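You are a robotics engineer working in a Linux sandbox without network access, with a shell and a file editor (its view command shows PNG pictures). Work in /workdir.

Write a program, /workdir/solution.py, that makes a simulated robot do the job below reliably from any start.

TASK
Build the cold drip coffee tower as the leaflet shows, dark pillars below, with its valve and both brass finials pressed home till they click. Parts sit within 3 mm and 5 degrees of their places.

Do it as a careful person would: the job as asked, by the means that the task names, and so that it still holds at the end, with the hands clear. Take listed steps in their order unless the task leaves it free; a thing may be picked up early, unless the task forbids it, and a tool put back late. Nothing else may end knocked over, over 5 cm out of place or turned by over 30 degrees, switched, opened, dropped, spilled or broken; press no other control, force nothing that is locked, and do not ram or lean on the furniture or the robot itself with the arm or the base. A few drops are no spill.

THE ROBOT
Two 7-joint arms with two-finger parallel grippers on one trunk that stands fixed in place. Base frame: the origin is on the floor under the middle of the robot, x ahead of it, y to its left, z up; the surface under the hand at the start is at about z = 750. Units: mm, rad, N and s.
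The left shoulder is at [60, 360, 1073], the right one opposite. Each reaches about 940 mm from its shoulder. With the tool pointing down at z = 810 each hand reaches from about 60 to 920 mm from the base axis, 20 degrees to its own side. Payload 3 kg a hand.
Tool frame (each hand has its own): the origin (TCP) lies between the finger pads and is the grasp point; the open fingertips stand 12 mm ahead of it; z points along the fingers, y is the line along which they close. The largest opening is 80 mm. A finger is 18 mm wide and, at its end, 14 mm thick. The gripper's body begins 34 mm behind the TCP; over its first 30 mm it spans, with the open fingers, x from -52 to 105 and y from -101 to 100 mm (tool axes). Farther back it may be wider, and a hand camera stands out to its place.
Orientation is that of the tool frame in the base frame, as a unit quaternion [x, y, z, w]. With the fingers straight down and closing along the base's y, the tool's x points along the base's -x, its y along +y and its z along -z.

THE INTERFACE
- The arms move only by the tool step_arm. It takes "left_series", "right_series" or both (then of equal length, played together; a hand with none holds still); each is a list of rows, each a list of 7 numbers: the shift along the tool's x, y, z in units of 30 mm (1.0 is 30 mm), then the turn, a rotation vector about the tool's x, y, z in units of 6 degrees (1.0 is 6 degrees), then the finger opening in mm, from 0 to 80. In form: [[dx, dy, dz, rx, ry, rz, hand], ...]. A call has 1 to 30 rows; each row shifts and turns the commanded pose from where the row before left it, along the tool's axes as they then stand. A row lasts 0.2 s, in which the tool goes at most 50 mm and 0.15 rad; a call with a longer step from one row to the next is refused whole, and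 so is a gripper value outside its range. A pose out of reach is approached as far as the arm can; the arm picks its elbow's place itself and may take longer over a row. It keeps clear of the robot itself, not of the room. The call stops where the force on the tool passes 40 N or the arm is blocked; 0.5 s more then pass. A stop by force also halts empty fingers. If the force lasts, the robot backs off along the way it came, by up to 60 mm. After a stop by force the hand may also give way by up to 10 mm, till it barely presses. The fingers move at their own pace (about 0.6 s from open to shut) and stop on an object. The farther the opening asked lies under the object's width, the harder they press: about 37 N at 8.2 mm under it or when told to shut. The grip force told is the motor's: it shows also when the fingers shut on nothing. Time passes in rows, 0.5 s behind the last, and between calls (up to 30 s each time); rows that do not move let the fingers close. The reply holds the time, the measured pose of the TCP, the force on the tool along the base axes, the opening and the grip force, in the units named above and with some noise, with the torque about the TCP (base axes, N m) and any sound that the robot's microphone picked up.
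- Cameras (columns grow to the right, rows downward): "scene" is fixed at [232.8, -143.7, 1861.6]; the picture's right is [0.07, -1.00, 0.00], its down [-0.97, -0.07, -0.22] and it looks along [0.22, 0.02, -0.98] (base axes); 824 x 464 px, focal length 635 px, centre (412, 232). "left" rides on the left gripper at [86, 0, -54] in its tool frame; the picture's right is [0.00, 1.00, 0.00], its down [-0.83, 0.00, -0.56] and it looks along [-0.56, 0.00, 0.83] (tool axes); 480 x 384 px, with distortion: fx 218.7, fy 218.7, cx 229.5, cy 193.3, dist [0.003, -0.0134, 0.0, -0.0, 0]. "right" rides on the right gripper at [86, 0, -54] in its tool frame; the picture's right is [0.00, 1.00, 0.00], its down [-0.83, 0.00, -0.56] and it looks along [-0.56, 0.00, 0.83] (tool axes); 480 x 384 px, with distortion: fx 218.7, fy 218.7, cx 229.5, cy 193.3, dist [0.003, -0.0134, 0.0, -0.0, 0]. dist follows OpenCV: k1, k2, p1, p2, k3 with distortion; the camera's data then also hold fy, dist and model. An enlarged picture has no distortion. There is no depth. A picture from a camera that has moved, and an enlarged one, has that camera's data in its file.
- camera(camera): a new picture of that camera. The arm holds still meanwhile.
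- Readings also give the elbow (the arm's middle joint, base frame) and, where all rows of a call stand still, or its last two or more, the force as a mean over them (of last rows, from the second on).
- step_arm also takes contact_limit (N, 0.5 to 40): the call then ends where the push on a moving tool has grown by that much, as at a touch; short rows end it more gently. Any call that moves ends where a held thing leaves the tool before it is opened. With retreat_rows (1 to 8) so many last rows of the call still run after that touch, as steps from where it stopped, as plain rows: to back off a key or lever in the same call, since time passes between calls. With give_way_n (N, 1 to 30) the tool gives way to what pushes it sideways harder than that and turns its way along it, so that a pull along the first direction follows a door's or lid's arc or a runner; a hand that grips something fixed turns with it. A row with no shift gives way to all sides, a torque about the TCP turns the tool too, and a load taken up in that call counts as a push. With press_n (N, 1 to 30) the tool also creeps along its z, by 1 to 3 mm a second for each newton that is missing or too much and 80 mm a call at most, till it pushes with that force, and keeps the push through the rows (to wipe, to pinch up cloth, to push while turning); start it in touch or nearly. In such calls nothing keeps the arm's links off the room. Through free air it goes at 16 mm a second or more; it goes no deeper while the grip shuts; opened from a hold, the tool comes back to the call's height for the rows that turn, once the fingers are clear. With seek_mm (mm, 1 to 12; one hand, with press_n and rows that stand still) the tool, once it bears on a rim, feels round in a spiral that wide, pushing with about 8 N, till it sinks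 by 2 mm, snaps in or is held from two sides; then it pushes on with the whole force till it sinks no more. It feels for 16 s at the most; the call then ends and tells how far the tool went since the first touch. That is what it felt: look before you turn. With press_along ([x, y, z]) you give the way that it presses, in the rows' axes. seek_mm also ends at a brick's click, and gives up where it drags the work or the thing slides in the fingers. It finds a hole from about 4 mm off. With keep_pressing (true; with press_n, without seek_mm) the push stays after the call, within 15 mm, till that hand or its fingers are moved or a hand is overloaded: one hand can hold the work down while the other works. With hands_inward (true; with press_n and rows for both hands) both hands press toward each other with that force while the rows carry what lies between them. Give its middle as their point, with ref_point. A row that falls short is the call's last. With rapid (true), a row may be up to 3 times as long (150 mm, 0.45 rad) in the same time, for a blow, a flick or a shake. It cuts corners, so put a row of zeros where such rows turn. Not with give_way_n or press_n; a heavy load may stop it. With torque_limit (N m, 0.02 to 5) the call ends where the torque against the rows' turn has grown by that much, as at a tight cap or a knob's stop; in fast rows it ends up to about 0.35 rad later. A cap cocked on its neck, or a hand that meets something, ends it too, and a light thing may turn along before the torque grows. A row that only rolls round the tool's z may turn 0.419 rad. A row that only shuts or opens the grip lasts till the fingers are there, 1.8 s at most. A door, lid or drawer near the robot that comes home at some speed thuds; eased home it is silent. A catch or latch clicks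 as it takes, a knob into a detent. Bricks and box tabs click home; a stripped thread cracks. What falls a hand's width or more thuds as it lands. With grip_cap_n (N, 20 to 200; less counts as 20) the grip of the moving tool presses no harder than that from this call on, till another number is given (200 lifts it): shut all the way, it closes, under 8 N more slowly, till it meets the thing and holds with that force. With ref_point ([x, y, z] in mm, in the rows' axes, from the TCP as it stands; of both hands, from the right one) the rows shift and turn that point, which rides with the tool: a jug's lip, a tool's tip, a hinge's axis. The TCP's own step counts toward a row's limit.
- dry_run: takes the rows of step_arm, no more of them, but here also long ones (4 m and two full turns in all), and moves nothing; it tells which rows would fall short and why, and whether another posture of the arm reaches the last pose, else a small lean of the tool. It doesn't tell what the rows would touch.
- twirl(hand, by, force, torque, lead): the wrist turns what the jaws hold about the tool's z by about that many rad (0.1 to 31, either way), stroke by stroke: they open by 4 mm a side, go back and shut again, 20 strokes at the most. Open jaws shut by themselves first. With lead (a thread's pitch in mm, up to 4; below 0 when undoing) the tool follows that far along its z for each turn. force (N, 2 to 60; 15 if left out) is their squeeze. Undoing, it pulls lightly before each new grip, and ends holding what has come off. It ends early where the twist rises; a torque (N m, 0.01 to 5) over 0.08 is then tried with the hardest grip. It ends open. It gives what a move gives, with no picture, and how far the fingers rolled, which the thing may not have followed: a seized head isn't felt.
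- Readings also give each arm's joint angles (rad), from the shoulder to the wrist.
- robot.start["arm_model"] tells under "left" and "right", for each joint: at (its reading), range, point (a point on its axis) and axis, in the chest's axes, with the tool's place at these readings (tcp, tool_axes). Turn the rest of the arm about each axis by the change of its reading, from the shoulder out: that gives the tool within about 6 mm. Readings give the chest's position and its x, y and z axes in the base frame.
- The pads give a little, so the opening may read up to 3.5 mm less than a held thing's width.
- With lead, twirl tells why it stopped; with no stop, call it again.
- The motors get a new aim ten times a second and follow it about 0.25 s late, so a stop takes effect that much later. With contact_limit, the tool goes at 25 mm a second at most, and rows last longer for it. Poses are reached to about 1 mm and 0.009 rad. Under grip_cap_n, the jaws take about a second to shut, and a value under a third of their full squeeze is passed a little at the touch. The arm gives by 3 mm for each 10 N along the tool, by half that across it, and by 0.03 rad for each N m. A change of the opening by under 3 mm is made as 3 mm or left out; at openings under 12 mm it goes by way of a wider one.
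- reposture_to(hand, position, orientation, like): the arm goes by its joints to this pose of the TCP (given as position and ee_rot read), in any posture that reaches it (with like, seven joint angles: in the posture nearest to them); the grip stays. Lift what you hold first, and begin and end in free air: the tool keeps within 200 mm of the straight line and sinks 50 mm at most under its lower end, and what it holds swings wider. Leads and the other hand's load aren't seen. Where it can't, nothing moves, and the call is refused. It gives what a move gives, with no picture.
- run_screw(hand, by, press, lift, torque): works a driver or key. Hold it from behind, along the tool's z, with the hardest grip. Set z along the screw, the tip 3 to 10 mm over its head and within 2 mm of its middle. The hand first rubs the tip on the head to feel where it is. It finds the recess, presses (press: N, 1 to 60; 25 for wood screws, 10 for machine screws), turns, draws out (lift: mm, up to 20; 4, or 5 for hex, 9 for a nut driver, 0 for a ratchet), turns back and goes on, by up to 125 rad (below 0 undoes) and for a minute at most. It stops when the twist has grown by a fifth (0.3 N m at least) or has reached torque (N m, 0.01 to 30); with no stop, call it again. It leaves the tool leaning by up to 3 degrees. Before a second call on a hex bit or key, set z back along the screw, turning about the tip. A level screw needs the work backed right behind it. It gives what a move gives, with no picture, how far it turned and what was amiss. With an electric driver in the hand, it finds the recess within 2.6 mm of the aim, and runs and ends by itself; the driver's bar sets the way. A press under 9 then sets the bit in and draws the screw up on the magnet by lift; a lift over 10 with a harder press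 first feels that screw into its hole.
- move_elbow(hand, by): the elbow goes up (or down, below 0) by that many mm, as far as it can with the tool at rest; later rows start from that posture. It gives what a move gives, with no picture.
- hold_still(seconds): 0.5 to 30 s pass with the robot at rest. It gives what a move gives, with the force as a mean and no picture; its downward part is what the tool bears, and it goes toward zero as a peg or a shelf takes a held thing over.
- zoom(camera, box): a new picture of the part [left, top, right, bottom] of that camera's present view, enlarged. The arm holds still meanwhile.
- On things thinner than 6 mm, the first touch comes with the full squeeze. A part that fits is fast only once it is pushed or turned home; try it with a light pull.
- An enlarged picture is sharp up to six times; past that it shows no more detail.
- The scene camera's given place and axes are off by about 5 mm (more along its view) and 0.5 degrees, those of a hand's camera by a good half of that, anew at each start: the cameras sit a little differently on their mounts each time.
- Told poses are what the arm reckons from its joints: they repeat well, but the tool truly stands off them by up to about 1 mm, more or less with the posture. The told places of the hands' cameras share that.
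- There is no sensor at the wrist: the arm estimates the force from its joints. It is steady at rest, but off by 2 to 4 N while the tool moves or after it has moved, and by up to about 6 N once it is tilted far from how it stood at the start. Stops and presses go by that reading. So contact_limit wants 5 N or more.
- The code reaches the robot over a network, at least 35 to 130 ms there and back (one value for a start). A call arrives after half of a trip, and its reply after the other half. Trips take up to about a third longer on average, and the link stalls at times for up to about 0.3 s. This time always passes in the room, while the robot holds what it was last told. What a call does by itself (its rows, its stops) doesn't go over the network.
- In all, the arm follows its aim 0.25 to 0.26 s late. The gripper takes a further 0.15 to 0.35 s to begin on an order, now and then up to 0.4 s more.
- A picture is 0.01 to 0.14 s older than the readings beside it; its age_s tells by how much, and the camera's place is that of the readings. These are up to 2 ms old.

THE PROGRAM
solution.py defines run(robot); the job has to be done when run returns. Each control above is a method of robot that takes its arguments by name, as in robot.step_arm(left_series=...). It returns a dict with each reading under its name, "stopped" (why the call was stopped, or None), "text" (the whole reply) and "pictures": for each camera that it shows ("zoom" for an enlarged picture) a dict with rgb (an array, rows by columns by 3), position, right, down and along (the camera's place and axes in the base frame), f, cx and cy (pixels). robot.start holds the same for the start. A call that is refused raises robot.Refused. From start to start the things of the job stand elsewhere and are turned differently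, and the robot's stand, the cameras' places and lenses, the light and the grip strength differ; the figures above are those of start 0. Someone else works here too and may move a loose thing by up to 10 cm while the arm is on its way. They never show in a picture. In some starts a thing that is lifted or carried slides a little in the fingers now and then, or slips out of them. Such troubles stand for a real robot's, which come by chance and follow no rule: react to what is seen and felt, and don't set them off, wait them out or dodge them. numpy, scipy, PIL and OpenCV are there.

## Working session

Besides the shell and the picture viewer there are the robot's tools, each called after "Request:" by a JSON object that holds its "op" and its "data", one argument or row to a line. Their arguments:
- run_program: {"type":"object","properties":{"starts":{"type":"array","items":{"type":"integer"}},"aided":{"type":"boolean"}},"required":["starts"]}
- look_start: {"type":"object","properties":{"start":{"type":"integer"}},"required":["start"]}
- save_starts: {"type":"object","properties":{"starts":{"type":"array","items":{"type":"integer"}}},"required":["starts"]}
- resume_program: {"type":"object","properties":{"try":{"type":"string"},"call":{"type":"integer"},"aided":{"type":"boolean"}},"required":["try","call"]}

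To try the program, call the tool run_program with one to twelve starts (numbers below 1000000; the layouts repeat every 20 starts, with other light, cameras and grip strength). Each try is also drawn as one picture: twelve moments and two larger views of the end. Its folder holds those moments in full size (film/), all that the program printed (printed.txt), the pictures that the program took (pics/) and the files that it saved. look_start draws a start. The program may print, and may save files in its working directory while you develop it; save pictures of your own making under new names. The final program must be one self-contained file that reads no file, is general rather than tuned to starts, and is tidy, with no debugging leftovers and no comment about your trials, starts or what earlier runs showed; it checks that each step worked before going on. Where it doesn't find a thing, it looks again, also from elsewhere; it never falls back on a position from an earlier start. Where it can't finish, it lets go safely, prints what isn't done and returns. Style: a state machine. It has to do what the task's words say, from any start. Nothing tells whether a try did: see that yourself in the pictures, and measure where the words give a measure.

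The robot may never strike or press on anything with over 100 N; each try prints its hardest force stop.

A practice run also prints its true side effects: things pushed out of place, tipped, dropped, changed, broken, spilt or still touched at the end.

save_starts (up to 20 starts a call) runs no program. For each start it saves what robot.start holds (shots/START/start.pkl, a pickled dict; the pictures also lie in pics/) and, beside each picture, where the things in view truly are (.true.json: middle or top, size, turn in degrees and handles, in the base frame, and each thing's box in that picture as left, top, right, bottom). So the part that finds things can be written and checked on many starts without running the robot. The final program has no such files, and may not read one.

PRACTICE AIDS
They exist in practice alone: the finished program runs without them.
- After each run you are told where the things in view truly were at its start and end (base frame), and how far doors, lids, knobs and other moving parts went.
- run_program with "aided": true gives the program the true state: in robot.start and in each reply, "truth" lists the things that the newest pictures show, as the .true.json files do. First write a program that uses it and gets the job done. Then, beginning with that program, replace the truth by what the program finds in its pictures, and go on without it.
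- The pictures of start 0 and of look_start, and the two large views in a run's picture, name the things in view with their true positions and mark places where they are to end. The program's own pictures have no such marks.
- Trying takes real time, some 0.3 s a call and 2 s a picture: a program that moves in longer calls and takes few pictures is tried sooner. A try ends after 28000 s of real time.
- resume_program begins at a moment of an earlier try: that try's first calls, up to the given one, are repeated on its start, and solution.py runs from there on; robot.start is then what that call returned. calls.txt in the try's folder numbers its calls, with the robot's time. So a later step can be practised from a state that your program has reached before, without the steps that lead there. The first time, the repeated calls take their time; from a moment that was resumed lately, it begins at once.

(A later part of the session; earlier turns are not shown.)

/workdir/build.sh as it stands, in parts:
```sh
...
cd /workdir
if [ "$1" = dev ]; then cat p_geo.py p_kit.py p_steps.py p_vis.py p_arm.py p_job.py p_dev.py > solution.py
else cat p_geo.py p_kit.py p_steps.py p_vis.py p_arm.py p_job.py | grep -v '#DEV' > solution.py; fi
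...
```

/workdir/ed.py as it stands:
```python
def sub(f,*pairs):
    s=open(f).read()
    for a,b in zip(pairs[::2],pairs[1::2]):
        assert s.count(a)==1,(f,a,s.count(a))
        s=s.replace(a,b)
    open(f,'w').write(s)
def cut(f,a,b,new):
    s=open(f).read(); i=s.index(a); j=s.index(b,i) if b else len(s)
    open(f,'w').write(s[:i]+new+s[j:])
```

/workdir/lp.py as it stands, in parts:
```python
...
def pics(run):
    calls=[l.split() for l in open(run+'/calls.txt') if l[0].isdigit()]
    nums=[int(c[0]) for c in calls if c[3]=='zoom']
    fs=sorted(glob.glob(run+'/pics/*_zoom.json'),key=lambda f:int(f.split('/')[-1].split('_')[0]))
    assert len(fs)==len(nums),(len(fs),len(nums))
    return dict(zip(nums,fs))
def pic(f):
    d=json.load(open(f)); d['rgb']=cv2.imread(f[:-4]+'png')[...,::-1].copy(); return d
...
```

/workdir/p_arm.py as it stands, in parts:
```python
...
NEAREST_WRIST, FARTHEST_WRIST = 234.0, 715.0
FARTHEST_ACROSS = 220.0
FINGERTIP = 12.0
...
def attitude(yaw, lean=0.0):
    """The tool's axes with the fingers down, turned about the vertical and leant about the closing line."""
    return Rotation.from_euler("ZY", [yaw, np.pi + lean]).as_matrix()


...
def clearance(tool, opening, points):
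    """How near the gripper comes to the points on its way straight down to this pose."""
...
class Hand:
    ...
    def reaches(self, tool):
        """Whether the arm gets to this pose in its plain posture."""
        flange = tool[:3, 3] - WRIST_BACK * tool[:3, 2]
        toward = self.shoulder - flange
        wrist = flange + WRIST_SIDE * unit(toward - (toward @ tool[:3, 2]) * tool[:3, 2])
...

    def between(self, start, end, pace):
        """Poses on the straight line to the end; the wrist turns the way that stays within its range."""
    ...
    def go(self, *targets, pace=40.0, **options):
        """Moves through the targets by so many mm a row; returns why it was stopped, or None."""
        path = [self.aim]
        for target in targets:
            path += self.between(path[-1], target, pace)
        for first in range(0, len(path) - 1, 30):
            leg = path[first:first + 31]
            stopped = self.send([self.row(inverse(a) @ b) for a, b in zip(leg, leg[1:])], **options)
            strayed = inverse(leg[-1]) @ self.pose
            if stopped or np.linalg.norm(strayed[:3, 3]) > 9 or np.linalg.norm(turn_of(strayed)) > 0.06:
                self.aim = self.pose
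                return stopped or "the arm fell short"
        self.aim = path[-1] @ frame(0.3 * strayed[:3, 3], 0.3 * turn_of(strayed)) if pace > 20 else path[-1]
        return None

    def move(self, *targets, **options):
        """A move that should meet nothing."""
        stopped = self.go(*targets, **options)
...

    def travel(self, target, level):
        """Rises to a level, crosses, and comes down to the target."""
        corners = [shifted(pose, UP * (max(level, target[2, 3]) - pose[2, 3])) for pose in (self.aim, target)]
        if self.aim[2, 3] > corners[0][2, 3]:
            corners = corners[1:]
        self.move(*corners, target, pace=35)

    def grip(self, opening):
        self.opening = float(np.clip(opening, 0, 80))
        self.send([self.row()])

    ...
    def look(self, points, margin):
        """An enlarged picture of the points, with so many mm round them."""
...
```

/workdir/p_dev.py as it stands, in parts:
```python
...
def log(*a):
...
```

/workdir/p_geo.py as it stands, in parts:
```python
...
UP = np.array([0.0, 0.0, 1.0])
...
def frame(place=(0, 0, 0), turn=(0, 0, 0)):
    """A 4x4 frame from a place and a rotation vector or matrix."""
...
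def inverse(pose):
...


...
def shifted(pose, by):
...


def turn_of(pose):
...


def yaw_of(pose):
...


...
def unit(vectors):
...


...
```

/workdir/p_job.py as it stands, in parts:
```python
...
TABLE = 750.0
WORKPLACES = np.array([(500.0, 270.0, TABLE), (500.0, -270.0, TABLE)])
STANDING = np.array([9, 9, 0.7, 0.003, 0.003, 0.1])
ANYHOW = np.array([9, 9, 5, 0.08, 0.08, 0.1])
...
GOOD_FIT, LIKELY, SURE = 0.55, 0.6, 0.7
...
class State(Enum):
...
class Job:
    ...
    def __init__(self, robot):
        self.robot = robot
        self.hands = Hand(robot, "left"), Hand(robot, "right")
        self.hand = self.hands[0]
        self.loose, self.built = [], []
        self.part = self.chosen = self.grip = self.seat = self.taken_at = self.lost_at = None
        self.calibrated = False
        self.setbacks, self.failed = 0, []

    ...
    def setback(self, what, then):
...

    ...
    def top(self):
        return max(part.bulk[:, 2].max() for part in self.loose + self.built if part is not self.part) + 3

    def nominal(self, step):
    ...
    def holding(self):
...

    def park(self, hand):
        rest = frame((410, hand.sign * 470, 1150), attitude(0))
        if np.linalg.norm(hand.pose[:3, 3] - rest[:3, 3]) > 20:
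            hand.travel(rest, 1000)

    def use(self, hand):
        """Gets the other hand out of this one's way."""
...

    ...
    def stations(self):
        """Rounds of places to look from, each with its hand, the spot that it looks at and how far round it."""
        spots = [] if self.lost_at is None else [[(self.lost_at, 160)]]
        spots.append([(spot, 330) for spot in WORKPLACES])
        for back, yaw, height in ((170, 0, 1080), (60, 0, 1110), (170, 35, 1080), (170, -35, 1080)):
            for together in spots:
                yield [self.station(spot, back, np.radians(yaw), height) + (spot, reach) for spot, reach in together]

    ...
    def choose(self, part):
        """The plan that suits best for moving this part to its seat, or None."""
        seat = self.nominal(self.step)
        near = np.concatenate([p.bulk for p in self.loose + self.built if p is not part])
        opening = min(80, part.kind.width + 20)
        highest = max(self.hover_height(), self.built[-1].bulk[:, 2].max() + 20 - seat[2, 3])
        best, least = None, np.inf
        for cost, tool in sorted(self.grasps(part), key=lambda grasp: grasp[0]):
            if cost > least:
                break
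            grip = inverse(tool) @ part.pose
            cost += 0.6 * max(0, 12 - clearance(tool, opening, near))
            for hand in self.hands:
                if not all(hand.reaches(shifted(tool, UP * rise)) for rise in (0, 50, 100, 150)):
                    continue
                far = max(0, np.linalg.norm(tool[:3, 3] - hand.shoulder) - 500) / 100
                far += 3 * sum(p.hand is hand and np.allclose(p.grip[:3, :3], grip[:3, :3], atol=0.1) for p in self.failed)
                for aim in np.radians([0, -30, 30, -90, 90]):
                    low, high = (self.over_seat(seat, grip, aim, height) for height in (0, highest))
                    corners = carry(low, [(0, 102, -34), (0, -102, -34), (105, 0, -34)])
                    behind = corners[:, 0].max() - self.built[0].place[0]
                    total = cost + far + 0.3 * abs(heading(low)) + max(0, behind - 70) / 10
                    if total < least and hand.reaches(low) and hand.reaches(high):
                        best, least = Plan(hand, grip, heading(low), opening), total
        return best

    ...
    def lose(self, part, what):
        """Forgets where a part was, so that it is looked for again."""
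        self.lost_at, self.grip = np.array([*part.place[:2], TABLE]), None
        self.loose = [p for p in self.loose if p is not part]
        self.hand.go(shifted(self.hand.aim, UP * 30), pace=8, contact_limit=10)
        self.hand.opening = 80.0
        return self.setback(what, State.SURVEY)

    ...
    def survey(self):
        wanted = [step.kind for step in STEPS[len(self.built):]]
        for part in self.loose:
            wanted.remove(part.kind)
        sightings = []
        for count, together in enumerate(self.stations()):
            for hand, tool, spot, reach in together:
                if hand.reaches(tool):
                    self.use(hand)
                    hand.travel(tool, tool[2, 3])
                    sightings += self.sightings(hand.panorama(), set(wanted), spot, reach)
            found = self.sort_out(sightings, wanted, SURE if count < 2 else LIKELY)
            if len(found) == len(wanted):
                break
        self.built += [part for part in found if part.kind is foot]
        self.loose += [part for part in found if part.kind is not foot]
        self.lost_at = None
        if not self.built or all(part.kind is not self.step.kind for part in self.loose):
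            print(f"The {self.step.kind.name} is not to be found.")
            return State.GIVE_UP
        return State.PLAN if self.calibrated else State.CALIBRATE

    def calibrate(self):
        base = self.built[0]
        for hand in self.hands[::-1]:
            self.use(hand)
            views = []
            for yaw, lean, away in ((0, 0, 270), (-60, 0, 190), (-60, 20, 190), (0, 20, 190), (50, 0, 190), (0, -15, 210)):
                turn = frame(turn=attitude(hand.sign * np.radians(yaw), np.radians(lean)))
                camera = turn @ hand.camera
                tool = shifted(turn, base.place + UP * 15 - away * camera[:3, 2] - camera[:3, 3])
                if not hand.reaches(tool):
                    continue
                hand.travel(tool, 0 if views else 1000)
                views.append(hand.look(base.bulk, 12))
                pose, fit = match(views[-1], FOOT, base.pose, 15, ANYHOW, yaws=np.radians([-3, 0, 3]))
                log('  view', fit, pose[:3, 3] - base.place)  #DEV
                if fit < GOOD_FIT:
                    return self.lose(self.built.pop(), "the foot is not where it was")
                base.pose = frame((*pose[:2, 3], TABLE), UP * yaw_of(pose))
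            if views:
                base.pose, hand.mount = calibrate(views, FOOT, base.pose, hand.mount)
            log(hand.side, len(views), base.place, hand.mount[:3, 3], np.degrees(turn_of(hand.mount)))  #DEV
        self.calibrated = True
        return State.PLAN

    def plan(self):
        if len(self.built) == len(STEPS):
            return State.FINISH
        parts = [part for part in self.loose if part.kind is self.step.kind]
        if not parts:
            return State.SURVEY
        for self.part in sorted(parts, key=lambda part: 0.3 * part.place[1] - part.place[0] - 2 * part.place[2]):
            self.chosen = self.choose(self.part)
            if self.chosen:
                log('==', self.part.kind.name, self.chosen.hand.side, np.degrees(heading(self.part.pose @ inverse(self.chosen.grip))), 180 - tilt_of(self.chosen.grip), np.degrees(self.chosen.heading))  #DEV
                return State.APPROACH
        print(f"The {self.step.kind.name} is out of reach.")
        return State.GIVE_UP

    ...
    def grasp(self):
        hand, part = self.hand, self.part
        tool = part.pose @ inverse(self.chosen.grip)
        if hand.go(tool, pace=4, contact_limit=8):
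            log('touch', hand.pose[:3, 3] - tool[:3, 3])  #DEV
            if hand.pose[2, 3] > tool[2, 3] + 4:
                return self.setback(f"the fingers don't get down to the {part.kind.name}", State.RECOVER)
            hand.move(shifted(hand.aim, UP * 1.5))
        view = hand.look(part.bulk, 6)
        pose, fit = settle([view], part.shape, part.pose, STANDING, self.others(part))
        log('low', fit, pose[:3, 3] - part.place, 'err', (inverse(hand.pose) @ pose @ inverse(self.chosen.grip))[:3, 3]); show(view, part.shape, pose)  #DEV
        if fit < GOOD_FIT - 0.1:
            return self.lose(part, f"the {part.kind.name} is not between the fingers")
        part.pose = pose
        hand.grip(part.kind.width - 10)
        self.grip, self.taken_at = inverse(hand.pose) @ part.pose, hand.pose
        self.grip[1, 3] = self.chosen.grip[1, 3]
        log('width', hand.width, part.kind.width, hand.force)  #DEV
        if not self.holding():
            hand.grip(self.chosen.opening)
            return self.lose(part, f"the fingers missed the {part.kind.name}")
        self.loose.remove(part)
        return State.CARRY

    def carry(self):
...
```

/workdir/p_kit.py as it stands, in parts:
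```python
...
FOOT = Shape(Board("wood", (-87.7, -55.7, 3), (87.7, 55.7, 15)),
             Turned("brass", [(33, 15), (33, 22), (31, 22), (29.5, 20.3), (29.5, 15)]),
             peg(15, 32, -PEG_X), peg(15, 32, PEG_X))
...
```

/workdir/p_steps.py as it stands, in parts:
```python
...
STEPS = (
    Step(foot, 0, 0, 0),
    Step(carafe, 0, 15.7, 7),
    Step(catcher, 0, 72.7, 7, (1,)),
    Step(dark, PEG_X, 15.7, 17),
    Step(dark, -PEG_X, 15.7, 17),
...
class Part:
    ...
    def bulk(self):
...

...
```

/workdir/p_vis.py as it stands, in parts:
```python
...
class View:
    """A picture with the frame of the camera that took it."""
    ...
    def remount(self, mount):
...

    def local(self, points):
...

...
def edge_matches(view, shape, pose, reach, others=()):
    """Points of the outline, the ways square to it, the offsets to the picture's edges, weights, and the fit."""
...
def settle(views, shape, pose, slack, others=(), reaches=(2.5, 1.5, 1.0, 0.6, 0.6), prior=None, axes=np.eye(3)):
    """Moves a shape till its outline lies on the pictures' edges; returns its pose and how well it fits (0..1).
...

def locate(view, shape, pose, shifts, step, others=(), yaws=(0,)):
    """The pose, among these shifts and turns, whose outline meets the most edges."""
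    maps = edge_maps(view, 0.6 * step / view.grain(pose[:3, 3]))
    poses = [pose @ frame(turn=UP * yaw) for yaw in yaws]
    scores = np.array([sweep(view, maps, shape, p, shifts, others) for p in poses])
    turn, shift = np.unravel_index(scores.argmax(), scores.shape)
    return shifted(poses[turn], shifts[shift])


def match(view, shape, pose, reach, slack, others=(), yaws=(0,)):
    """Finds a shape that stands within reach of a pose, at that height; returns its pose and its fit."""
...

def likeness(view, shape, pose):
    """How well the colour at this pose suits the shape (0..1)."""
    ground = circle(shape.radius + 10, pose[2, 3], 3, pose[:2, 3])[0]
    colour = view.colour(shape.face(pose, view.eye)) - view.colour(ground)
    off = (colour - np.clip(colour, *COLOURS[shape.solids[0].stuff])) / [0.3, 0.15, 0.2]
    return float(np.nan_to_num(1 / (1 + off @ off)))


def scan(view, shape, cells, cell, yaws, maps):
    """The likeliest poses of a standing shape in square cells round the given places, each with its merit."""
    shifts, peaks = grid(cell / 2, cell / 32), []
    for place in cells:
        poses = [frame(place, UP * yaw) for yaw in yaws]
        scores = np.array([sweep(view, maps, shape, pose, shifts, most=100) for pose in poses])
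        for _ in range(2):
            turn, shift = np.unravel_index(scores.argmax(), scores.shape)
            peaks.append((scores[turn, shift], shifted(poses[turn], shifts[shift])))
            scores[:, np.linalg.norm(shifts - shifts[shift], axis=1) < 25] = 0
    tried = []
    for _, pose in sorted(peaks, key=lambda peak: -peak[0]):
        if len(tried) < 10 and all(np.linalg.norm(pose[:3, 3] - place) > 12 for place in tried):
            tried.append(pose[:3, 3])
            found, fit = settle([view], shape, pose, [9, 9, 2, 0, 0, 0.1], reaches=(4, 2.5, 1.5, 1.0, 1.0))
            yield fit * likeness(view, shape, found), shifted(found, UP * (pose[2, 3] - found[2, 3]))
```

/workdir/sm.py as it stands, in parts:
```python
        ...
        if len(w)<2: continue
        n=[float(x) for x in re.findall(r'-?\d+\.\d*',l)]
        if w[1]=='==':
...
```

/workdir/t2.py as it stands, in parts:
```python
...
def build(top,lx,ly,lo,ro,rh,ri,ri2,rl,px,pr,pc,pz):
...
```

```bash
cd /workdir
python - <<'E'
from ed import *
cut('p_vis.py','def calibrate(','def locate(','')
sub('p_vis.py','[9, 9, 2, 0, 0, 0.1]','[9, 9, 4, 0, 0, 0.1]','def likeness(','''def match_deep(view, shape, pose):
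    """As match, for a camera that may sit well off its told place, also along its view."""
    nearer = unit(view.eye - pose[:3, 3])
    return max((match(view, shape, shifted(pose, nearer * depth), 16, [9, 9, 9, 0.02, 0.02, 0.1],
                      yaws=np.radians([-2, 0, 2])) for depth in range(-16, 17, 4)), key=lambda found: found[1])


def calibrate(views, shape, seen, level):
    """Finds how the camera truly sits on its mount, from where its views show a shape that stands on the table.

    Returns the shape's true pose, the mount, and how well the worst view fits them."""
    pose, mount = frame((*seen[0][:2, 3], level), UP * yaw_of(seen[0])), np.eye(4)
    stiffness = 1 / np.array([50, 50, 0.5, 0.003, 0.003, 1, 4, 4, 6, 0.01, 0.01, 0.01]) ** 2
    for reach in (1.0, 1.5, 1.0, 0.6, 0.6):
        strayed = np.r_[0, 0, pose[2, 3] - level, np.cross(UP, pose[:3, 2])[:2], 0, mount[:3, 3], turn_of(mount)]
        matrix, pull, fits = np.diag(stiffness), -stiffness * strayed, []
        for view, start in zip(views, seen):
            points, ways, offsets, trust, fit = edge_matches(view, shape, start, reach)
            offsets = offsets + np.sum(ways * (points - carry(pose @ inverse(start), points)), 1)
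            own = ways @ view.pose[:3, :3]
            rows = np.hstack([ways, np.cross(points - pose[:3, 3], ways), -own, -np.cross(view.local(points), own)])
            matrix += rows.T @ (rows * trust[:, None])
            pull += rows.T @ (trust * offsets)
            fits.append(fit)
        step = np.linalg.solve(matrix, pull)
        pose = frame(pose[:3, 3] + step[:3], frame(turn=step[3:6])[:3, :3] @ pose[:3, :3])
        mount = mount @ frame(step[6:9], step[9:])
        for view in views:
            view.remount(mount)
        seen = [settle([view], shape, pose, [1, 1, 1, 0.002, 0.002, 0.002])[0] for view in views]
    return pose, mount, min(fits)


def likeness(''')
cut('p_arm.py','    def travel(self','    def grip(self','''    def travel(self, target, level):
        """Rises to a level, crosses, and comes down to the target."""
        corners = [shifted(pose, UP * max(0, level - pose[2, 3])) for pose in (self.aim, target)]
        self.move(*corners, target, pace=35)

''')
sub('p_arm.py','FARTHEST_ACROSS = 220.0','FARTHEST_ACROSS = 310.0',
'''        for target in targets:
            path += self.between(path[-1], target, pace)
''','''        for target in targets:
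            if len(path) == 1 or not np.allclose(path[-1], target):
                path += self.between(path[-1], target, pace)
''')
cut('p_job.py','    def calibrate(self):','    def plan(self):','''    def calibrate(self):
        base = self.built[0]
        for hand in self.hands:
            self.use(hand)
            views, seen, hand.mount = [], [], np.eye(4)
            for yaw, lean, away in CALIBRATION_VIEWS:
                turn = frame(turn=attitude(hand.sign * np.radians(yaw), np.radians(lean)))
                camera = turn @ hand.camera
                tool = shifted(turn, base.place + UP * 15 - away * camera[:3, 2] - camera[:3, 3])
                if hand.reaches(tool):
                    hand.travel(tool, 0 if views else TABLE + 250)
                    views.append(hand.look(base.bulk, 15))
                    pose, fit = match_deep(views[-1], FOOT, base.pose)
                    log('  view', fit, pose[:3, 3] - base.place)  #DEV
                    if fit < GOOD_FIT:
                        return self.lose(self.built.pop(), "the foot is not where it was")
                    seen.append(pose)
            if len(views) < 2:
                print("The foot is out of reach.")
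                return State.GIVE_UP
            base.pose, hand.mount, fit = calibrate(views, FOOT, seen, TABLE)
            log(hand.side, len(views), fit, base.place, hand.mount[:3, 3], np.degrees(turn_of(hand.mount)))  #DEV
            if fit < GOOD_FIT:
                return self.setback("the pictures of the foot don't agree", State.CALIBRATE)
        self.calibrated, self.setbacks = True, 0
        return State.PLAN

''')
sub('p_job.py','''STANDING =''','''STATIONS = (170, 0, 1090), (170, 35, 1090), (170, -35, 1090), (80, 0, 1110)  # mm back, degrees round, height
CALIBRATION_VIEWS = (0, 0, 270), (-60, 0, 190), (-60, 20, 190), (0, 20, 190), (50, 0, 190), (0, -15, 210)
STANDING =''','in ((170, 0, 1080), (60, 0, 1110), (170, 35, 1080), (170, -35, 1080)):','in STATIONS:',
'self.taken_at = self.lost_at = None\n','self.taken_at = None\n        self.lead = np.array([600.0, 0.0, TABLE])\n',
'[] if self.lost_at is None else [[(self.lost_at, 160)]]','[] if self.lead is None else [[(self.lead, 160)]]',
'self.lost_at, self.grip =','self.lead, self.grip =','        self.lost_at = None\n','        self.lead = None\n',
'''        wanted = [step.kind for step in STEPS[len(self.built):]]
''','''        wanted = [step.kind for step in STEPS[len(self.built):]] if self.built else [foot]
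''','hand.travel(tool, tool[2, 3])','hand.travel(tool, self.top() + 25)','hand.travel(rest, 1000)','hand.travel(rest, self.top() + 25)',
'''        return max(part.bulk[:, 2].max() for part in self.loose + self.built if part is not self.part) + 3
''','''        """How high the parts on the table reach."""
        return max([TABLE + 120] + [part.bulk[:, 2].max() for part in self.loose + self.built]) + 3
''',
'''        if not self.built or all(part.kind is not self.step.kind for part in self.loose):
''','''        if wanted[0] is self.step.kind and all(part.kind is not self.step.kind for part in self.loose):
''',
'''        opening = min(80, part.kind.width + 20)
''','''        openings = min(80, part.kind.width + 20), part.kind.width + 9
''',
'''            cost += 0.6 * max(0, 12 - clearance(tool, opening, near))
''','''            gaps = np.array([clearance(tool, opening, near) for opening in openings])
            tight = 0.6 * np.maximum(0, 12 - gaps) + 30 * (gaps < 3) + [0, 1.5]
            cost, opening = cost + tight.min(), openings[tight.argmin()]
''',
'''        if not self.holding():
            hand.grip(self.chosen.opening)
''','''        if not self.holding():
            hand.grip(self.chosen.opening)
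''')
sub('p_job.py','''        if wanted[0] is self.step.kind and all(part.kind is not self.step.kind for part in self.loose):
''','''        if not self.built or self.calibrated and all(part.kind is not self.step.kind for part in self.loose):
''')
E
./build.sh dev && python - <<'E'
from lp import *
import re
for r in ('021_start35','021_start28','021_start32','021_start22'):
    P=pics('runs/'+r); L=open(f'runs/{r}/log.txt').read().split('\n'); ns=[]
    for l in L:
        if ' view ' in l: ns.append(int(l[1:l.index(']')]))
        if 'SETBACK the foot' in l: ns=[]
        if re.match(r'\[\d+\] (left|right) ',l):
            base=re.findall(r'-?\d+\.\d*',l)[:2]
            yaw={'35':-90,'28':-112,'32':-104,'22':2}[r[-2:]]
            p0=frame((float(base[0])+3,float(base[1])-3,750),UP*np.radians(yaw+1))
            vs=[View(pic(P[n]),np.eye(4)) for n in ns]; seen=[match_deep(v,FOOT,p0) for v in vs]
            pose,m,fit=calibrate(vs,FOOT,[s[0] for s in seen],750)
            print(r[-2:],l.split()[1],np.round([s[1] for s in seen],2),'%.2f'%fit,pose[:3,3],m[:3,3],np.degrees(turn_of(m))); ns=[]
E
```

```text
35 right [0.94 0.87 0.88 0.94 0.91 0.93] 0.86 [499.8   55.06 749.38] [ 1.91  2.36 -1.57] [ 0.04 -0.14  0.54]
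35 left [0.94 0.92 0.92 0.94 0.83 0.93] 0.83 [499.89  55.72 751.42] [-0.39  1.05  7.59] [-0.19 -0.18 -0.39]
28 right [0.95 0.89 0.91 0.93 0.95 0.94] 0.88 [506.67  -1.81 750.15] [ 0.77  0.8  -2.04] [-0.1   0.46 -0.09]
28 left [0.95 0.92 0.89 0.93 0.87 0.91] 0.87 [507.31  -0.83 751.75] [-3.99 -0.01 -6.69] [ 0.05 -0.29  0.06]
32 right [0.93 0.86 0.83 0.89 0.92] 0.83 [711.55 -49.07 749.96] [ 5.12  4.29 -1.18] [-0.07 -0.3   0.43]
32 left [0.94 0.89 0.88 0.93] 0.88 [711.31 -48.67 750.58] [-1.61  0.75  2.23] [-0.21  0.08  0.18]
22 right [0.93 0.87 0.89 0.89 0.88 0.92] 0.87 [648.39 -48.96 749.9 ] [-1.5  -0.25 -0.37] [ 0.13  0.19 -0.05]
22 left [0.91 0.86 0.88 0.86 0.87 0.9 ] 0.86 [648.8  -49.65 750.29] [-1.37  1.19 -1.74] [ 0.23  0.37 -0.06]
```

```bash
cd /workdir; ls; cat build.sh; wc -l p_*.py solution.py; ls runs | tail -20; cat resume.txt 2>/dev/null
```

```text
build.sh
dv.py
ed.py
lp.py
m0.pkl
m0b.pkl
m10.pkl
mont.py
old_job.py
p_arm.py
p_dev.py
p_geo.py
p_job.py
p_kit.py
p_steps.py
p_vis.py
pics
runs
shots
sm.py
solution.py
start0
t1.py
t2.py
t3.py
t4.py
t5.py
t6.py
t7.py
t8.py
t9.py
tab.py
v
xlib.py
#!/bin/sh
# ./build.sh [dev]
cd /workdir
if [ "$1" = dev ]; then cat p_geo.py p_kit.py p_steps.py p_vis.py p_arm.py p_job.py p_dev.py > solution.py
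else cat p_geo.py p_kit.py p_steps.py p_vis.py p_arm.py p_job.py | grep -v '#DEV' > solution.py; fi
python -c "import solution"
   167 p_arm.py
    54 p_dev.py
   241 p_geo.py
   522 p_job.py
    51 p_kit.py
    78 p_steps.py
   240 p_vis.py
  1353 solution.py
  2706 total
012_start122
013_start12
013_start15
013_start2
014_start15
015_start15
016_start15
017_start15
018_start15
019_start12
019_start15
019_start2
020_start0
020_start3
021_start21
021_start22
021_start28
021_start32
021_start35
021_start37
```

```bash
cd /workdir; cat p_job.py
```

```text
# --------------------------------------------------------------------------
# The job
# --------------------------------------------------------------------------

TABLE = 750.0
WORKPLACES = np.array([(500.0, 270.0, TABLE), (500.0, -270.0, TABLE)])
STATIONS = (170, 0, 1090), (170, 35, 1090), (170, -35, 1090), (80, 0, 1110)  # mm back, degrees round, height
CALIBRATION_VIEWS = (0, 0, 270), (-60, 0, 190), (-60, 20, 190), (0, 20, 190), (50, 0, 190), (0, -15, 210)
STANDING = np.array([9, 9, 0.7, 0.003, 0.003, 0.1])
ANYHOW = np.array([9, 9, 5, 0.08, 0.08, 0.1])
GUIDED = np.array([2, 2, 0.1, 0.003, 0.003, 0.001])
HELD = np.array([0.5, 0.3, 0.7, 0.01, 0.03, 0.01])
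SLID = np.array([3, 0.3, 5, 0.1, 0.2, 0.03])
SEATED = np.array([1.5, 1.5, 2, 0.03, 0.03, 0.02])
GOOD_FIT, LIKELY, SURE = 0.55, 0.6, 0.7
MOST_SETBACKS = 7


class State(Enum):
    SURVEY = auto()
    CALIBRATE = auto()
    PLAN = auto()
    APPROACH = auto()
    GRASP = auto()
    CARRY = auto()
    SIGHT = auto()
    INSERT = auto()
    PRESS = auto()
    RELEASE = auto()
    TAMP = auto()
    CHECK = auto()
    RECOVER = auto()
    GIVE_UP = auto()
    FINISH = auto()
    DONE = auto()


class Plan(NamedTuple):
    """Which hand moves a part, the part's pose in its tool frame, and the tool's heading at the tower."""
    hand: Hand
    grip: np.ndarray
    heading: float
    opening: float


class Job:
    """The state machine. Each state is the method of that name, and returns the next state."""

    def __init__(self, robot):
        self.robot = robot
        self.hands = Hand(robot, "left"), Hand(robot, "right")
        self.hand = self.hands[0]
        self.loose, self.built = [], []
        self.part = self.chosen = self.grip = self.seat = self.taken_at = None
        self.lead = np.array([600.0, 0.0, TABLE])
        self.calibrated = False
        self.setbacks, self.failed = 0, []

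    def run(self):
        state = State.SURVEY
        while state is not State.DONE:
            try:
                state = getattr(self, state.name.lower())()
            except (Halted, self.robot.Refused) as trouble:
                after = {State.GIVE_UP: State.FINISH, State.FINISH: State.DONE}
                state = after.get(state) or self.setback(f"a move was stopped ({trouble})", State.RECOVER)

    def setback(self, what, then):
        print(f"Step {len(self.built) + 1}: {what}.")
        log('SETBACK', what)  #DEV
        self.setbacks += 1
        return then if self.setbacks <= MOST_SETBACKS else State.GIVE_UP

    @property
    def step(self):
        return STEPS[len(self.built)]

    @property
    def board(self):
        """The uppermost board of the tower."""
        return [part for part in self.built if part.kind in BOARDS][-1]

    def others(self, part):
        """The things that may hide this part."""
        near = [(p.shape, p.pose) for p in self.loose + self.built
                if p is not part and np.linalg.norm((p.place - part.place)[:2]) < 130]
        if self.grip is not None and part is not self.part:
            near.append((self.part.shape, self.hand.pose @ self.grip))
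        return near + [self.hand.fingers()]

    def top(self):
        """How high the parts on the table reach."""
        return max([TABLE + 120] + [part.bulk[:, 2].max() for part in self.loose + self.built]) + 3

    def nominal(self, step):
        """Where a step's part belongs, reckoned from the uppermost board."""
        return self.board.pose @ frame((step.x, 0, step.z - STEPS[self.built.index(self.board)].z))

    def holding(self):
        return self.grip is not None and abs(self.hand.width - self.part.kind.width + 1.5) < 4

    def park(self, hand):
        rest = frame((410, hand.sign * 470, 1150), attitude(0))
        if np.linalg.norm(hand.pose[:3, 3] - rest[:3, 3]) > 20:
            hand.travel(rest, self.top() + 25)

    def use(self, hand):
        """Gets the other hand out of this one's way."""
        for other in self.hands:
            if other is not hand:
                self.hand = other
                self.park(other)
        self.hand = hand

    # Finding the parts

    def stations(self):
        """Rounds of places to look from, each with its hand, the spot that it looks at and how far round it."""
        spots = [] if self.lead is None else [[(self.lead, 160)]]
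        spots.append([(spot, 330) for spot in WORKPLACES])
        for back, yaw, height in STATIONS:
            for together in spots:
                yield [self.station(spot, back, np.radians(yaw), height) + (spot, reach) for spot, reach in together]

    def station(self, spot, back, yaw, height):
        tool = frame((max(250, spot[0] - back * np.cos(yaw)), spot[1] - back * np.sin(yaw), height), attitude(yaw))
        return self.hands[int(tool[1, 3] < 0)], tool

    def sightings(self, view, kinds, spot, reach):
        """What may be parts of these kinds round a spot, each with its merit."""
        grain = view.grain(spot)
        maps = {cell: edge_maps(view, cell / 50 / grain) for cell in (80, 160)}
        for kind in kinds:
            cell, yaws = (160, np.radians(np.arange(0, 180, 5))) if kind in BOARDS else (80, [0])
            cells = [c for c in grid(reach, cell) + [*spot[:2], TABLE + kind.rest] if 210 < c[0] < 850]
            for merit, pose in scan(view, kind.shape, cells, cell, yaws, maps[cell]):
                yield merit, Part(kind, pose)

    def sort_out(self, sightings, wanted, least):
        """The best sightings that don't stand in one another's place, no more of a kind than are wanted."""
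        found, wanted = [], list(wanted)
        for merit, part in sorted(sightings, key=lambda sighting: -sighting[0]):
            if merit > least and part.kind in wanted and not any(map(part.clashes, found + self.loose + self.built)):
                found.append(part)
                wanted.remove(part.kind)
                log('  found', part.kind.name, merit, part.place)  #DEV
        return found

    # Planning a move

    def hover_height(self):
        """How far over its seat a part is held while the camera sights the seat."""
        return self.step.depth + (40 if self.step.kind in (deck, cover) else 30)

    def over_seat(self, seat, grip, aim, height):
        """The tool's pose that holds the part so far over its seat, heading as near to the aim as the part allows."""
        tool = shifted(seat, UP * height) @ inverse(grip)
        spin = wrapped(aim - heading(tool))
        if self.step.kind is deck:
            spin = np.pi * round(spin / np.pi)
        return shifted(seat, UP * height) @ frame(turn=UP * spin) @ inverse(grip)

    def grasps(self, part):
        """The ways to take a part: a cost, and the tool's pose."""
        kind = part.kind
        if kind is deck:
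            spots = [((end * kind.aside, 0, kind.hold), side * np.pi / 2) for end in (-1, 1) for side in (-1, 1)]
        else:
            spots = [(UP * kind.hold, yaw - yaw_of(part.pose)) for yaw in np.radians(np.arange(-90, 91, 15))]
        for place, yaw in spots:
            for lean in np.radians([0, 10, 15, 20, 25, -10]):
                dip = max(0, 9 * abs(np.sin(lean)) - FINGERTIP * (1 - np.cos(lean)))
                tool = part.pose @ frame(place + UP * dip, attitude(yaw, lean))
                outward = np.linalg.norm(tool[:3, 3] - self.built[0].place) / 100
                yield abs(heading(tool)) + 12 * abs(lean) + outward, tool

    def choose(self, part):
        """The plan that suits best for moving this part to its seat, or None."""
        seat = self.nominal(self.step)
        near = np.concatenate([p.bulk for p in self.loose + self.built if p is not part])
        openings = min(80, part.kind.width + 20), part.kind.width + 9
        highest = max(self.hover_height(), self.built[-1].bulk[:, 2].max() + 20 - seat[2, 3])
        best, least = None, np.inf
        for cost, tool in sorted(self.grasps(part), key=lambda grasp: grasp[0]):
            if cost > least:
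                break
            grip = inverse(tool) @ part.pose
            gaps = np.array([clearance(tool, opening, near) for opening in openings])
            tight = 0.6 * np.maximum(0, 12 - gaps) + 30 * (gaps < 3) + [0, 1.5]
            cost, opening = cost + tight.min(), openings[tight.argmin()]
            for hand in self.hands:
                if not all(hand.reaches(shifted(tool, UP * rise)) for rise in (0, 50, 100, 150)):
                    continue
                far = max(0, np.linalg.norm(tool[:3, 3] - hand.shoulder) - 500) / 100
                far += 3 * sum(p.hand is hand and np.allclose(p.grip[:3, :3], grip[:3, :3], atol=0.1) for p in self.failed)
                for aim in np.radians([0, -30, 30, -90, 90]):
                    low, high = (self.over_seat(seat, grip, aim, height) for height in (0, highest))
                    corners = carry(low, [(0, 102, -34), (0, -102, -34), (105, 0, -34)])
                    behind = corners[:, 0].max() - self.built[0].place[0]
                    total = cost + far + 0.3 * abs(heading(low)) + max(0, behind - 70) / 10
                    if total < least and hand.reaches(low) and hand.reaches(high):
                        best, least = Plan(hand, grip, heading(low), opening), total
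        return best

    # Looking at the work

    def lose(self, part, what):
        """Forgets where a part was, so that it is looked for again."""
        self.lead, self.grip = np.array([*part.place[:2], TABLE]), None
        self.loose = [p for p in self.loose if p is not part]
        self.hand.go(shifted(self.hand.aim, UP * 30), pace=8, contact_limit=10)
        self.hand.opening = 80.0
        return self.setback(what, State.SURVEY)

    def sight_held(self):
        """Sees how the part sits in the fingers; tells whether it was seen."""
        hand, part = self.hand, self.part
        part.pose, axes, fingers = hand.pose @ self.grip, hand.pose[:3, :3], [hand.fingers()]
        view = hand.look(part.bulk, 10)
        pose, fit = settle([view], part.shape, part.pose, HELD, fingers, axes=axes)
        if fit < 0.72:
            for turn in np.radians(np.arange(-16, 17, 4)):
                start = hand.pose @ frame(turn=(0, turn, 0)) @ self.grip
                start = locate(view, part.shape, start, grid(8, 0.7, axes.T[::2]) + 4 * axes[:, 2], 0.7, fingers)
                slid, better = settle([view], part.shape, start, SLID, fingers, axes=axes, prior=part.pose)
                if better > fit + 0.05:
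                    pose, fit = slid, better
        log('held', fit, (pose[:3, 3] - part.place) @ axes, np.degrees(turn_of(pose @ inverse(part.pose))) @ axes, hand.width); show(view, part.shape, pose, fingers)  #DEV
        if fit > GOOD_FIT:
            part.pose, self.grip = pose, inverse(hand.pose) @ pose
        return fit > GOOD_FIT

    def sight_tower(self):
        """Sees where the tower stands now; returns how far it had moved, or None if it isn't seen."""
        board, hand = self.board, self.hand
        others = self.others(board)
        view = hand.look(board.bulk, 8)
        pose, fit = match(view, board.shape, board.pose, 6, STANDING, others)
        if fit < GOOD_FIT:
            hand.move(shifted(hand.aim, UP * 80), pace=20)
            view = hand.look(board.bulk, 110)
            pose, fit = match(view, board.shape, board.pose, 110, STANDING, yaws=np.radians(np.arange(-45, 46, 5)))
        log('board', fit, pose[:3, 3] - board.place, np.degrees(yaw_of(pose) - yaw_of(board.pose))); show(view, board.shape, pose, others)  #DEV
        if fit < GOOD_FIT:
            return None
        moved, distance = pose @ inverse(board.pose), np.linalg.norm(pose[:3, 3] - board.place)
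        for part in self.built:
            part.pose = moved @ part.pose
        return distance

    def sight_seat(self):
        """The seat of the held part, from the parts that guide it."""
        step, seat, spots = self.step, self.nominal(self.step), []
        for guide in (self.built[index] for index in step.guides):
            bulk, others = guide.bulk, self.others(guide)
            view = self.hand.look(bulk[bulk[:, 2] > seat[2, 3] - 20], 6)
            pose, fit = settle([view], guide.shape, guide.pose, GUIDED, others, reaches=(1.5, 1.0, 0.6, 0.6))
            log('guide', fit, pose[:3, 3] - guide.place, pose[:3, 3] - self.nominal(STEPS[self.built.index(guide)])[:3, 3]); show(view, guide.shape, pose, others)  #DEV
            if fit > GOOD_FIT:
                guide.pose = pose
            spots.append(carry(guide.pose, UP * (seat[2, 3] + step.depth - guide.place[2])))
        if spots:
            seat[:2, 3] = np.mean(spots, 0)[:2]
        if step.kind is deck:
            way = spots[0] - spots[1]
            seat = frame(seat[:3, 3], UP * np.arctan2(way[1], way[0]))
        return seat

    def off_seat(self):
        """Where the held part is, reckoned from its seat."""
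        return (self.hand.pose @ self.grip)[:3, 3] - self.seat[:3, 3]

    # States

    def survey(self):
        wanted = [step.kind for step in STEPS[len(self.built):]] if self.built else [foot]
        for part in self.loose:
            wanted.remove(part.kind)
        sightings = []
        for count, together in enumerate(self.stations()):
            for hand, tool, spot, reach in together:
                if hand.reaches(tool):
                    self.use(hand)
                    hand.travel(tool, self.top() + 25)
                    sightings += self.sightings(hand.panorama(), set(wanted), spot, reach)
            found = self.sort_out(sightings, wanted, SURE if count < 2 else LIKELY)
            if len(found) == len(wanted):
                break
        self.built += [part for part in found if part.kind is foot]
        self.loose += [part for part in found if part.kind is not foot]
        self.lead = None
        if not self.built or self.calibrated and all(part.kind is not self.step.kind for part in self.loose):
            print(f"The {self.step.kind.name} is not to be found.")
            return State.GIVE_UP
        return State.PLAN if self.calibrated else State.CALIBRATE

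    def calibrate(self):
        base = self.built[0]
        for hand in self.hands:
            self.use(hand)
            views, seen, hand.mount = [], [], np.eye(4)
            for yaw, lean, away in CALIBRATION_VIEWS:
                turn = frame(turn=attitude(hand.sign * np.radians(yaw), np.radians(lean)))
                camera = turn @ hand.camera
                tool = shifted(turn, base.place + UP * 15 - away * camera[:3, 2] - camera[:3, 3])
                if hand.reaches(tool):
                    hand.travel(tool, 0 if views else TABLE + 250)
                    views.append(hand.look(base.bulk, 15))
                    pose, fit = match_deep(views[-1], FOOT, base.pose)
                    log('  view', fit, pose[:3, 3] - base.place)  #DEV
                    if fit < GOOD_FIT:
                        return self.lose(self.built.pop(), "the foot is not where it was")
                    seen.append(pose)
            if len(views) < 2:
                print("The foot is out of reach.")
                return State.GIVE_UP
            base.pose, hand.mount, fit = calibrate(views, FOOT, seen, TABLE)
            log(hand.side, len(views), fit, base.place, hand.mount[:3, 3], np.degrees(turn_of(hand.mount)))  #DEV
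            if fit < GOOD_FIT:
                return self.setback("the pictures of the foot don't agree", State.CALIBRATE)
        self.calibrated, self.setbacks = True, 0
        return State.PLAN

    def plan(self):
        if len(self.built) == len(STEPS):
            return State.FINISH
        parts = [part for part in self.loose if part.kind is self.step.kind]
        if not parts:
            return State.SURVEY
        for self.part in sorted(parts, key=lambda part: 0.3 * part.place[1] - part.place[0] - 2 * part.place[2]):
            self.chosen = self.choose(self.part)
            if self.chosen:
                log('==', self.part.kind.name, self.chosen.hand.side, np.degrees(heading(self.part.pose @ inverse(self.chosen.grip))), 180 - tilt_of(self.chosen.grip), np.degrees(self.chosen.heading))  #DEV
                return State.APPROACH
        print(f"The {self.step.kind.name} is out of reach.")
        return State.GIVE_UP

    def approach(self):
        self.use(self.chosen.hand)
        hand, part = self.hand, self.part
        hand.opening = self.chosen.opening
        hand.travel(shifted(part.pose @ inverse(self.chosen.grip), UP * 70), self.top() + 35)
        views, others = [hand.look(part.bulk, 20)], self.others(part)
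        pose, fit = match(views[0], part.shape, part.pose, 20, STANDING, others, np.radians([-3, 0, 3]))
        log('hover', fit, pose[:3, 3] - part.place); show(views[0], part.shape, pose, others)  #DEV
        if fit < GOOD_FIT - 0.1:
            return self.lose(part, f"the {part.kind.name} is not where it was")
        hand.move(shifted(pose @ inverse(self.chosen.grip), UP * 25), pace=8, contact_limit=10)
        views.append(hand.look(carry(pose, part.shape.bulk), 8))
        others = self.others(part)[:-1]
        standing, fit = settle(views, part.shape, pose, STANDING, others)
        anyhow, better = settle(views, part.shape, pose, ANYHOW, others, reaches=(4, 2.5, 1.5, 1.0, 0.6, 0.6))
        log('both', fit, standing[:3, 3] - pose[:3, 3], better, anyhow[:3, 3] - pose[:3, 3], tilt_of(anyhow))  #DEV
        if max(fit, better) < GOOD_FIT:
            return self.lose(part, f"the {part.kind.name} is not where it was")
        part.pose = anyhow if better > fit + 0.1 else standing
        return State.GRASP

    def grasp(self):
        hand, part = self.hand, self.part
        tool = part.pose @ inverse(self.chosen.grip)
        if hand.go(tool, pace=4, contact_limit=8):
            log('touch', hand.pose[:3, 3] - tool[:3, 3])  #DEV
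            if hand.pose[2, 3] > tool[2, 3] + 4:
                return self.setback(f"the fingers don't get down to the {part.kind.name}", State.RECOVER)
            hand.move(shifted(hand.aim, UP * 1.5))
        view = hand.look(part.bulk, 6)
        pose, fit = settle([view], part.shape, part.pose, STANDING, self.others(part))
        log('low', fit, pose[:3, 3] - part.place, 'err', (inverse(hand.pose) @ pose @ inverse(self.chosen.grip))[:3, 3]); show(view, part.shape, pose)  #DEV
        if fit < GOOD_FIT - 0.1:
            return self.lose(part, f"the {part.kind.name} is not between the fingers")
        part.pose = pose
        hand.grip(part.kind.width - 10)
        self.grip, self.taken_at = inverse(hand.pose) @ part.pose, hand.pose
        self.grip[1, 3] = self.chosen.grip[1, 3]
        log('width', hand.width, part.kind.width, hand.force)  #DEV
        if not self.holding():
            hand.grip(self.chosen.opening)
            return self.lose(part, f"the fingers missed the {part.kind.name}")
        self.loose.remove(part)
        return State.CARRY

    def carry(self):
        hand = self.hand
        hand.move(shifted(hand.aim, UP * 25), pace=8)
        if not self.holding():
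            return State.RECOVER
        hover = self.over_seat(self.nominal(self.step), self.grip, self.chosen.heading, self.hover_height())
        hand.travel(hover, self.top() + 17 + self.step.kind.hold)
        return State.SIGHT

    def sight(self):
        if not self.holding():
            return State.RECOVER
        if not self.sight_held():
            return self.setback(f"the {self.part.kind.name} is not clearly seen in the fingers", State.CARRY)
        moved = self.sight_tower()
        if moved is None or moved > 8:
            return self.setback("the tower is not where it was", State.CARRY)
        self.seat = self.sight_seat()
        return State.INSERT

    def insert(self):
        """Lowers the part; where it lands on the rim of its seat, tries a little to each side in turn."""
        hand, step = self.hand, self.step
        seated, bias = self.over_seat(self.seat, self.grip, heading(hand.aim), 0), np.zeros(3)
        hand.clicked = False
        for height, pace in ((9, 8), (5, 3), (2.5, 3)):
            hand.move(shifted(seated, UP * (step.depth + height) + bias), pace=pace)
            bias += 0.7 * (UP * (step.depth + height) - self.off_seat())
        for aside in (np.zeros(3), *circle(1.3, 0, 9)[0][::2], *circle(2.5, 0, 9)[0][1::2]):
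            if aside.any():
                hand.move(shifted(hand.aim, UP * 4), shifted(seated, UP * (step.depth + 2.5) + bias + aside), pace=3)
            stopped = hand.go(shifted(seated, UP * (step.depth - 5) + bias + aside), pace=1.2, contact_limit=7)
            log(' rim', aside[:2], self.off_seat(), hand.force, 'STOP' if stopped else '')  #DEV
            if not self.holding():
                return State.RECOVER
            if self.off_seat()[2] < step.depth - 3:
                break
        else:
            return self.setback(f"the {step.kind.name} does not enter its seat", State.CARRY)
        for height, pace in ((min(3, step.depth - 5), 2.5), (-3, 1.0)):
            stopped = stopped or hand.go(shifted(seated, UP * height + bias + aside), pace=pace, contact_limit=7)
            log(' at', height, self.off_seat(), hand.force, 'STOP' if stopped else '')  #DEV
        if not self.holding():
            return State.RECOVER
        return State.PRESS if step.clicks or self.off_seat()[2] > 2.2 else State.RELEASE

    def press(self):
        hand, step = self.hand, self.step
        for force in (16, 22, 30) if step.clicks else (10,):
            hand.press(force)
            log(' pressed', force, self.off_seat(), hand.force, hand.clicked)  #DEV
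            if step.clicks and hand.clicked:
                return State.RELEASE
        if self.off_seat()[2] > (7 if step.clicks else 2.5):
            return self.setback(f"the {step.kind.name} does not go home", State.CARRY)
        return State.RELEASE

    def release(self):
        hand = self.hand
        self.grip, self.part.pose = None, self.seat
        hand.grip(self.part.kind.width + 12)
        hand.move(shifted(hand.aim, UP * 20), pace=6)
        hand.move(shifted(hand.aim, UP * 25), pace=15)
        return State.TAMP if self.step.clicks and not hand.clicked else State.CHECK

    def tamp(self):
        """Pushes a part that hasn't clicked yet with the tips of the shut fingers."""
        hand, part = self.hand, self.part
        touch = frame((*part.place[:2], part.bulk[:, 2].max() + FINGERTIP), attitude(heading(hand.aim)))
        hand.move(shifted(touch, UP * 25), pace=8)
        hand.grip(0)
        hand.go(touch, pace=2, contact_limit=7)
        hand.press(30)
        if not hand.clicked:
            hand.go(shifted(hand.aim, -UP * 45 * GIVE), pace=1)
            hand.aim = hand.pose
        log(' tamped', hand.pose[:3, 3] - touch[:3, 3], hand.force, hand.clicked)  #DEV
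        hand.go(shifted(touch, UP * 30), pace=6)
        hand.grip(50)
        if not hand.clicked:
            print(f"The {part.kind.name} was pressed hard, but no click was heard.")
        return State.CHECK

    def check(self):
        hand, part, seen = self.hand, self.part, None
        for rise, turn in ((0, 0), (30, 0), (0, 0.5)):
            if rise or turn:
                hand.move(shifted(hand.aim, UP * rise) @ frame(turn=UP * turn), pace=15)
            view, others = hand.look(part.bulk, 8), self.others(part)
            pose, fit = settle([view], part.shape, self.seat, SEATED, others)
            off = pose[:3, 3] - self.seat[:3, 3]
            log('check', fit, off, tilt_of(pose)); show(view, part.shape, pose, others)  #DEV
            if fit > GOOD_FIT and np.abs(off).max() < 2.5 and tilt_of(pose) < 4:
                part.pose = frame((*pose[:2, 3], self.seat[2, 3]), UP * yaw_of(pose))
                break
            seen = pose if fit > GOOD_FIT else seen
        else:
            if seen is None and not self.step.clicks:
                return self.lose(part, f"the {part.kind.name} is not in its seat")
            if not self.step.clicks:
                part.pose = seen
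                self.loose.append(part)
                return self.setback(f"the {part.kind.name} sits askew", State.PLAN)
        self.built.append(part)
        self.part, self.setbacks, self.failed = None, 0, []
        return State.PLAN

    def recover(self):
        hand = self.hand
        if self.grip is None:
            hand.go(shifted(hand.aim, UP * 30), pace=8, contact_limit=10)
            self.failed += [self.chosen] if self.part else []
            return State.PLAN if self.calibrated else State.SURVEY
        hand.grip(hand.opening)
        if self.holding():
            return State.CARRY
        self.part.pose = hand.pose @ self.grip
        return self.lose(self.part, f"the {self.part.kind.name} slipped out of the fingers")

    def give_up(self):
        hand = self.hand
        if self.holding():
            hand.travel(shifted(self.taken_at, UP * 30), self.top() + 17 + self.part.kind.hold)
            hand.go(self.taken_at, pace=2, contact_limit=7)
            hand.grip(self.chosen.opening)
            hand.move(shifted(hand.aim, UP * 45), pace=8)
        return State.FINISH

    def finish(self):
        left = [step.kind.name for step in STEPS[len(self.built):]]
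        print("Not done: " + ", ".join(left) + "." if left else "The tower is built.")
        for hand in self.hands:
            self.park(hand)
        return State.DONE


def run(robot):
    Job(robot).run()
```

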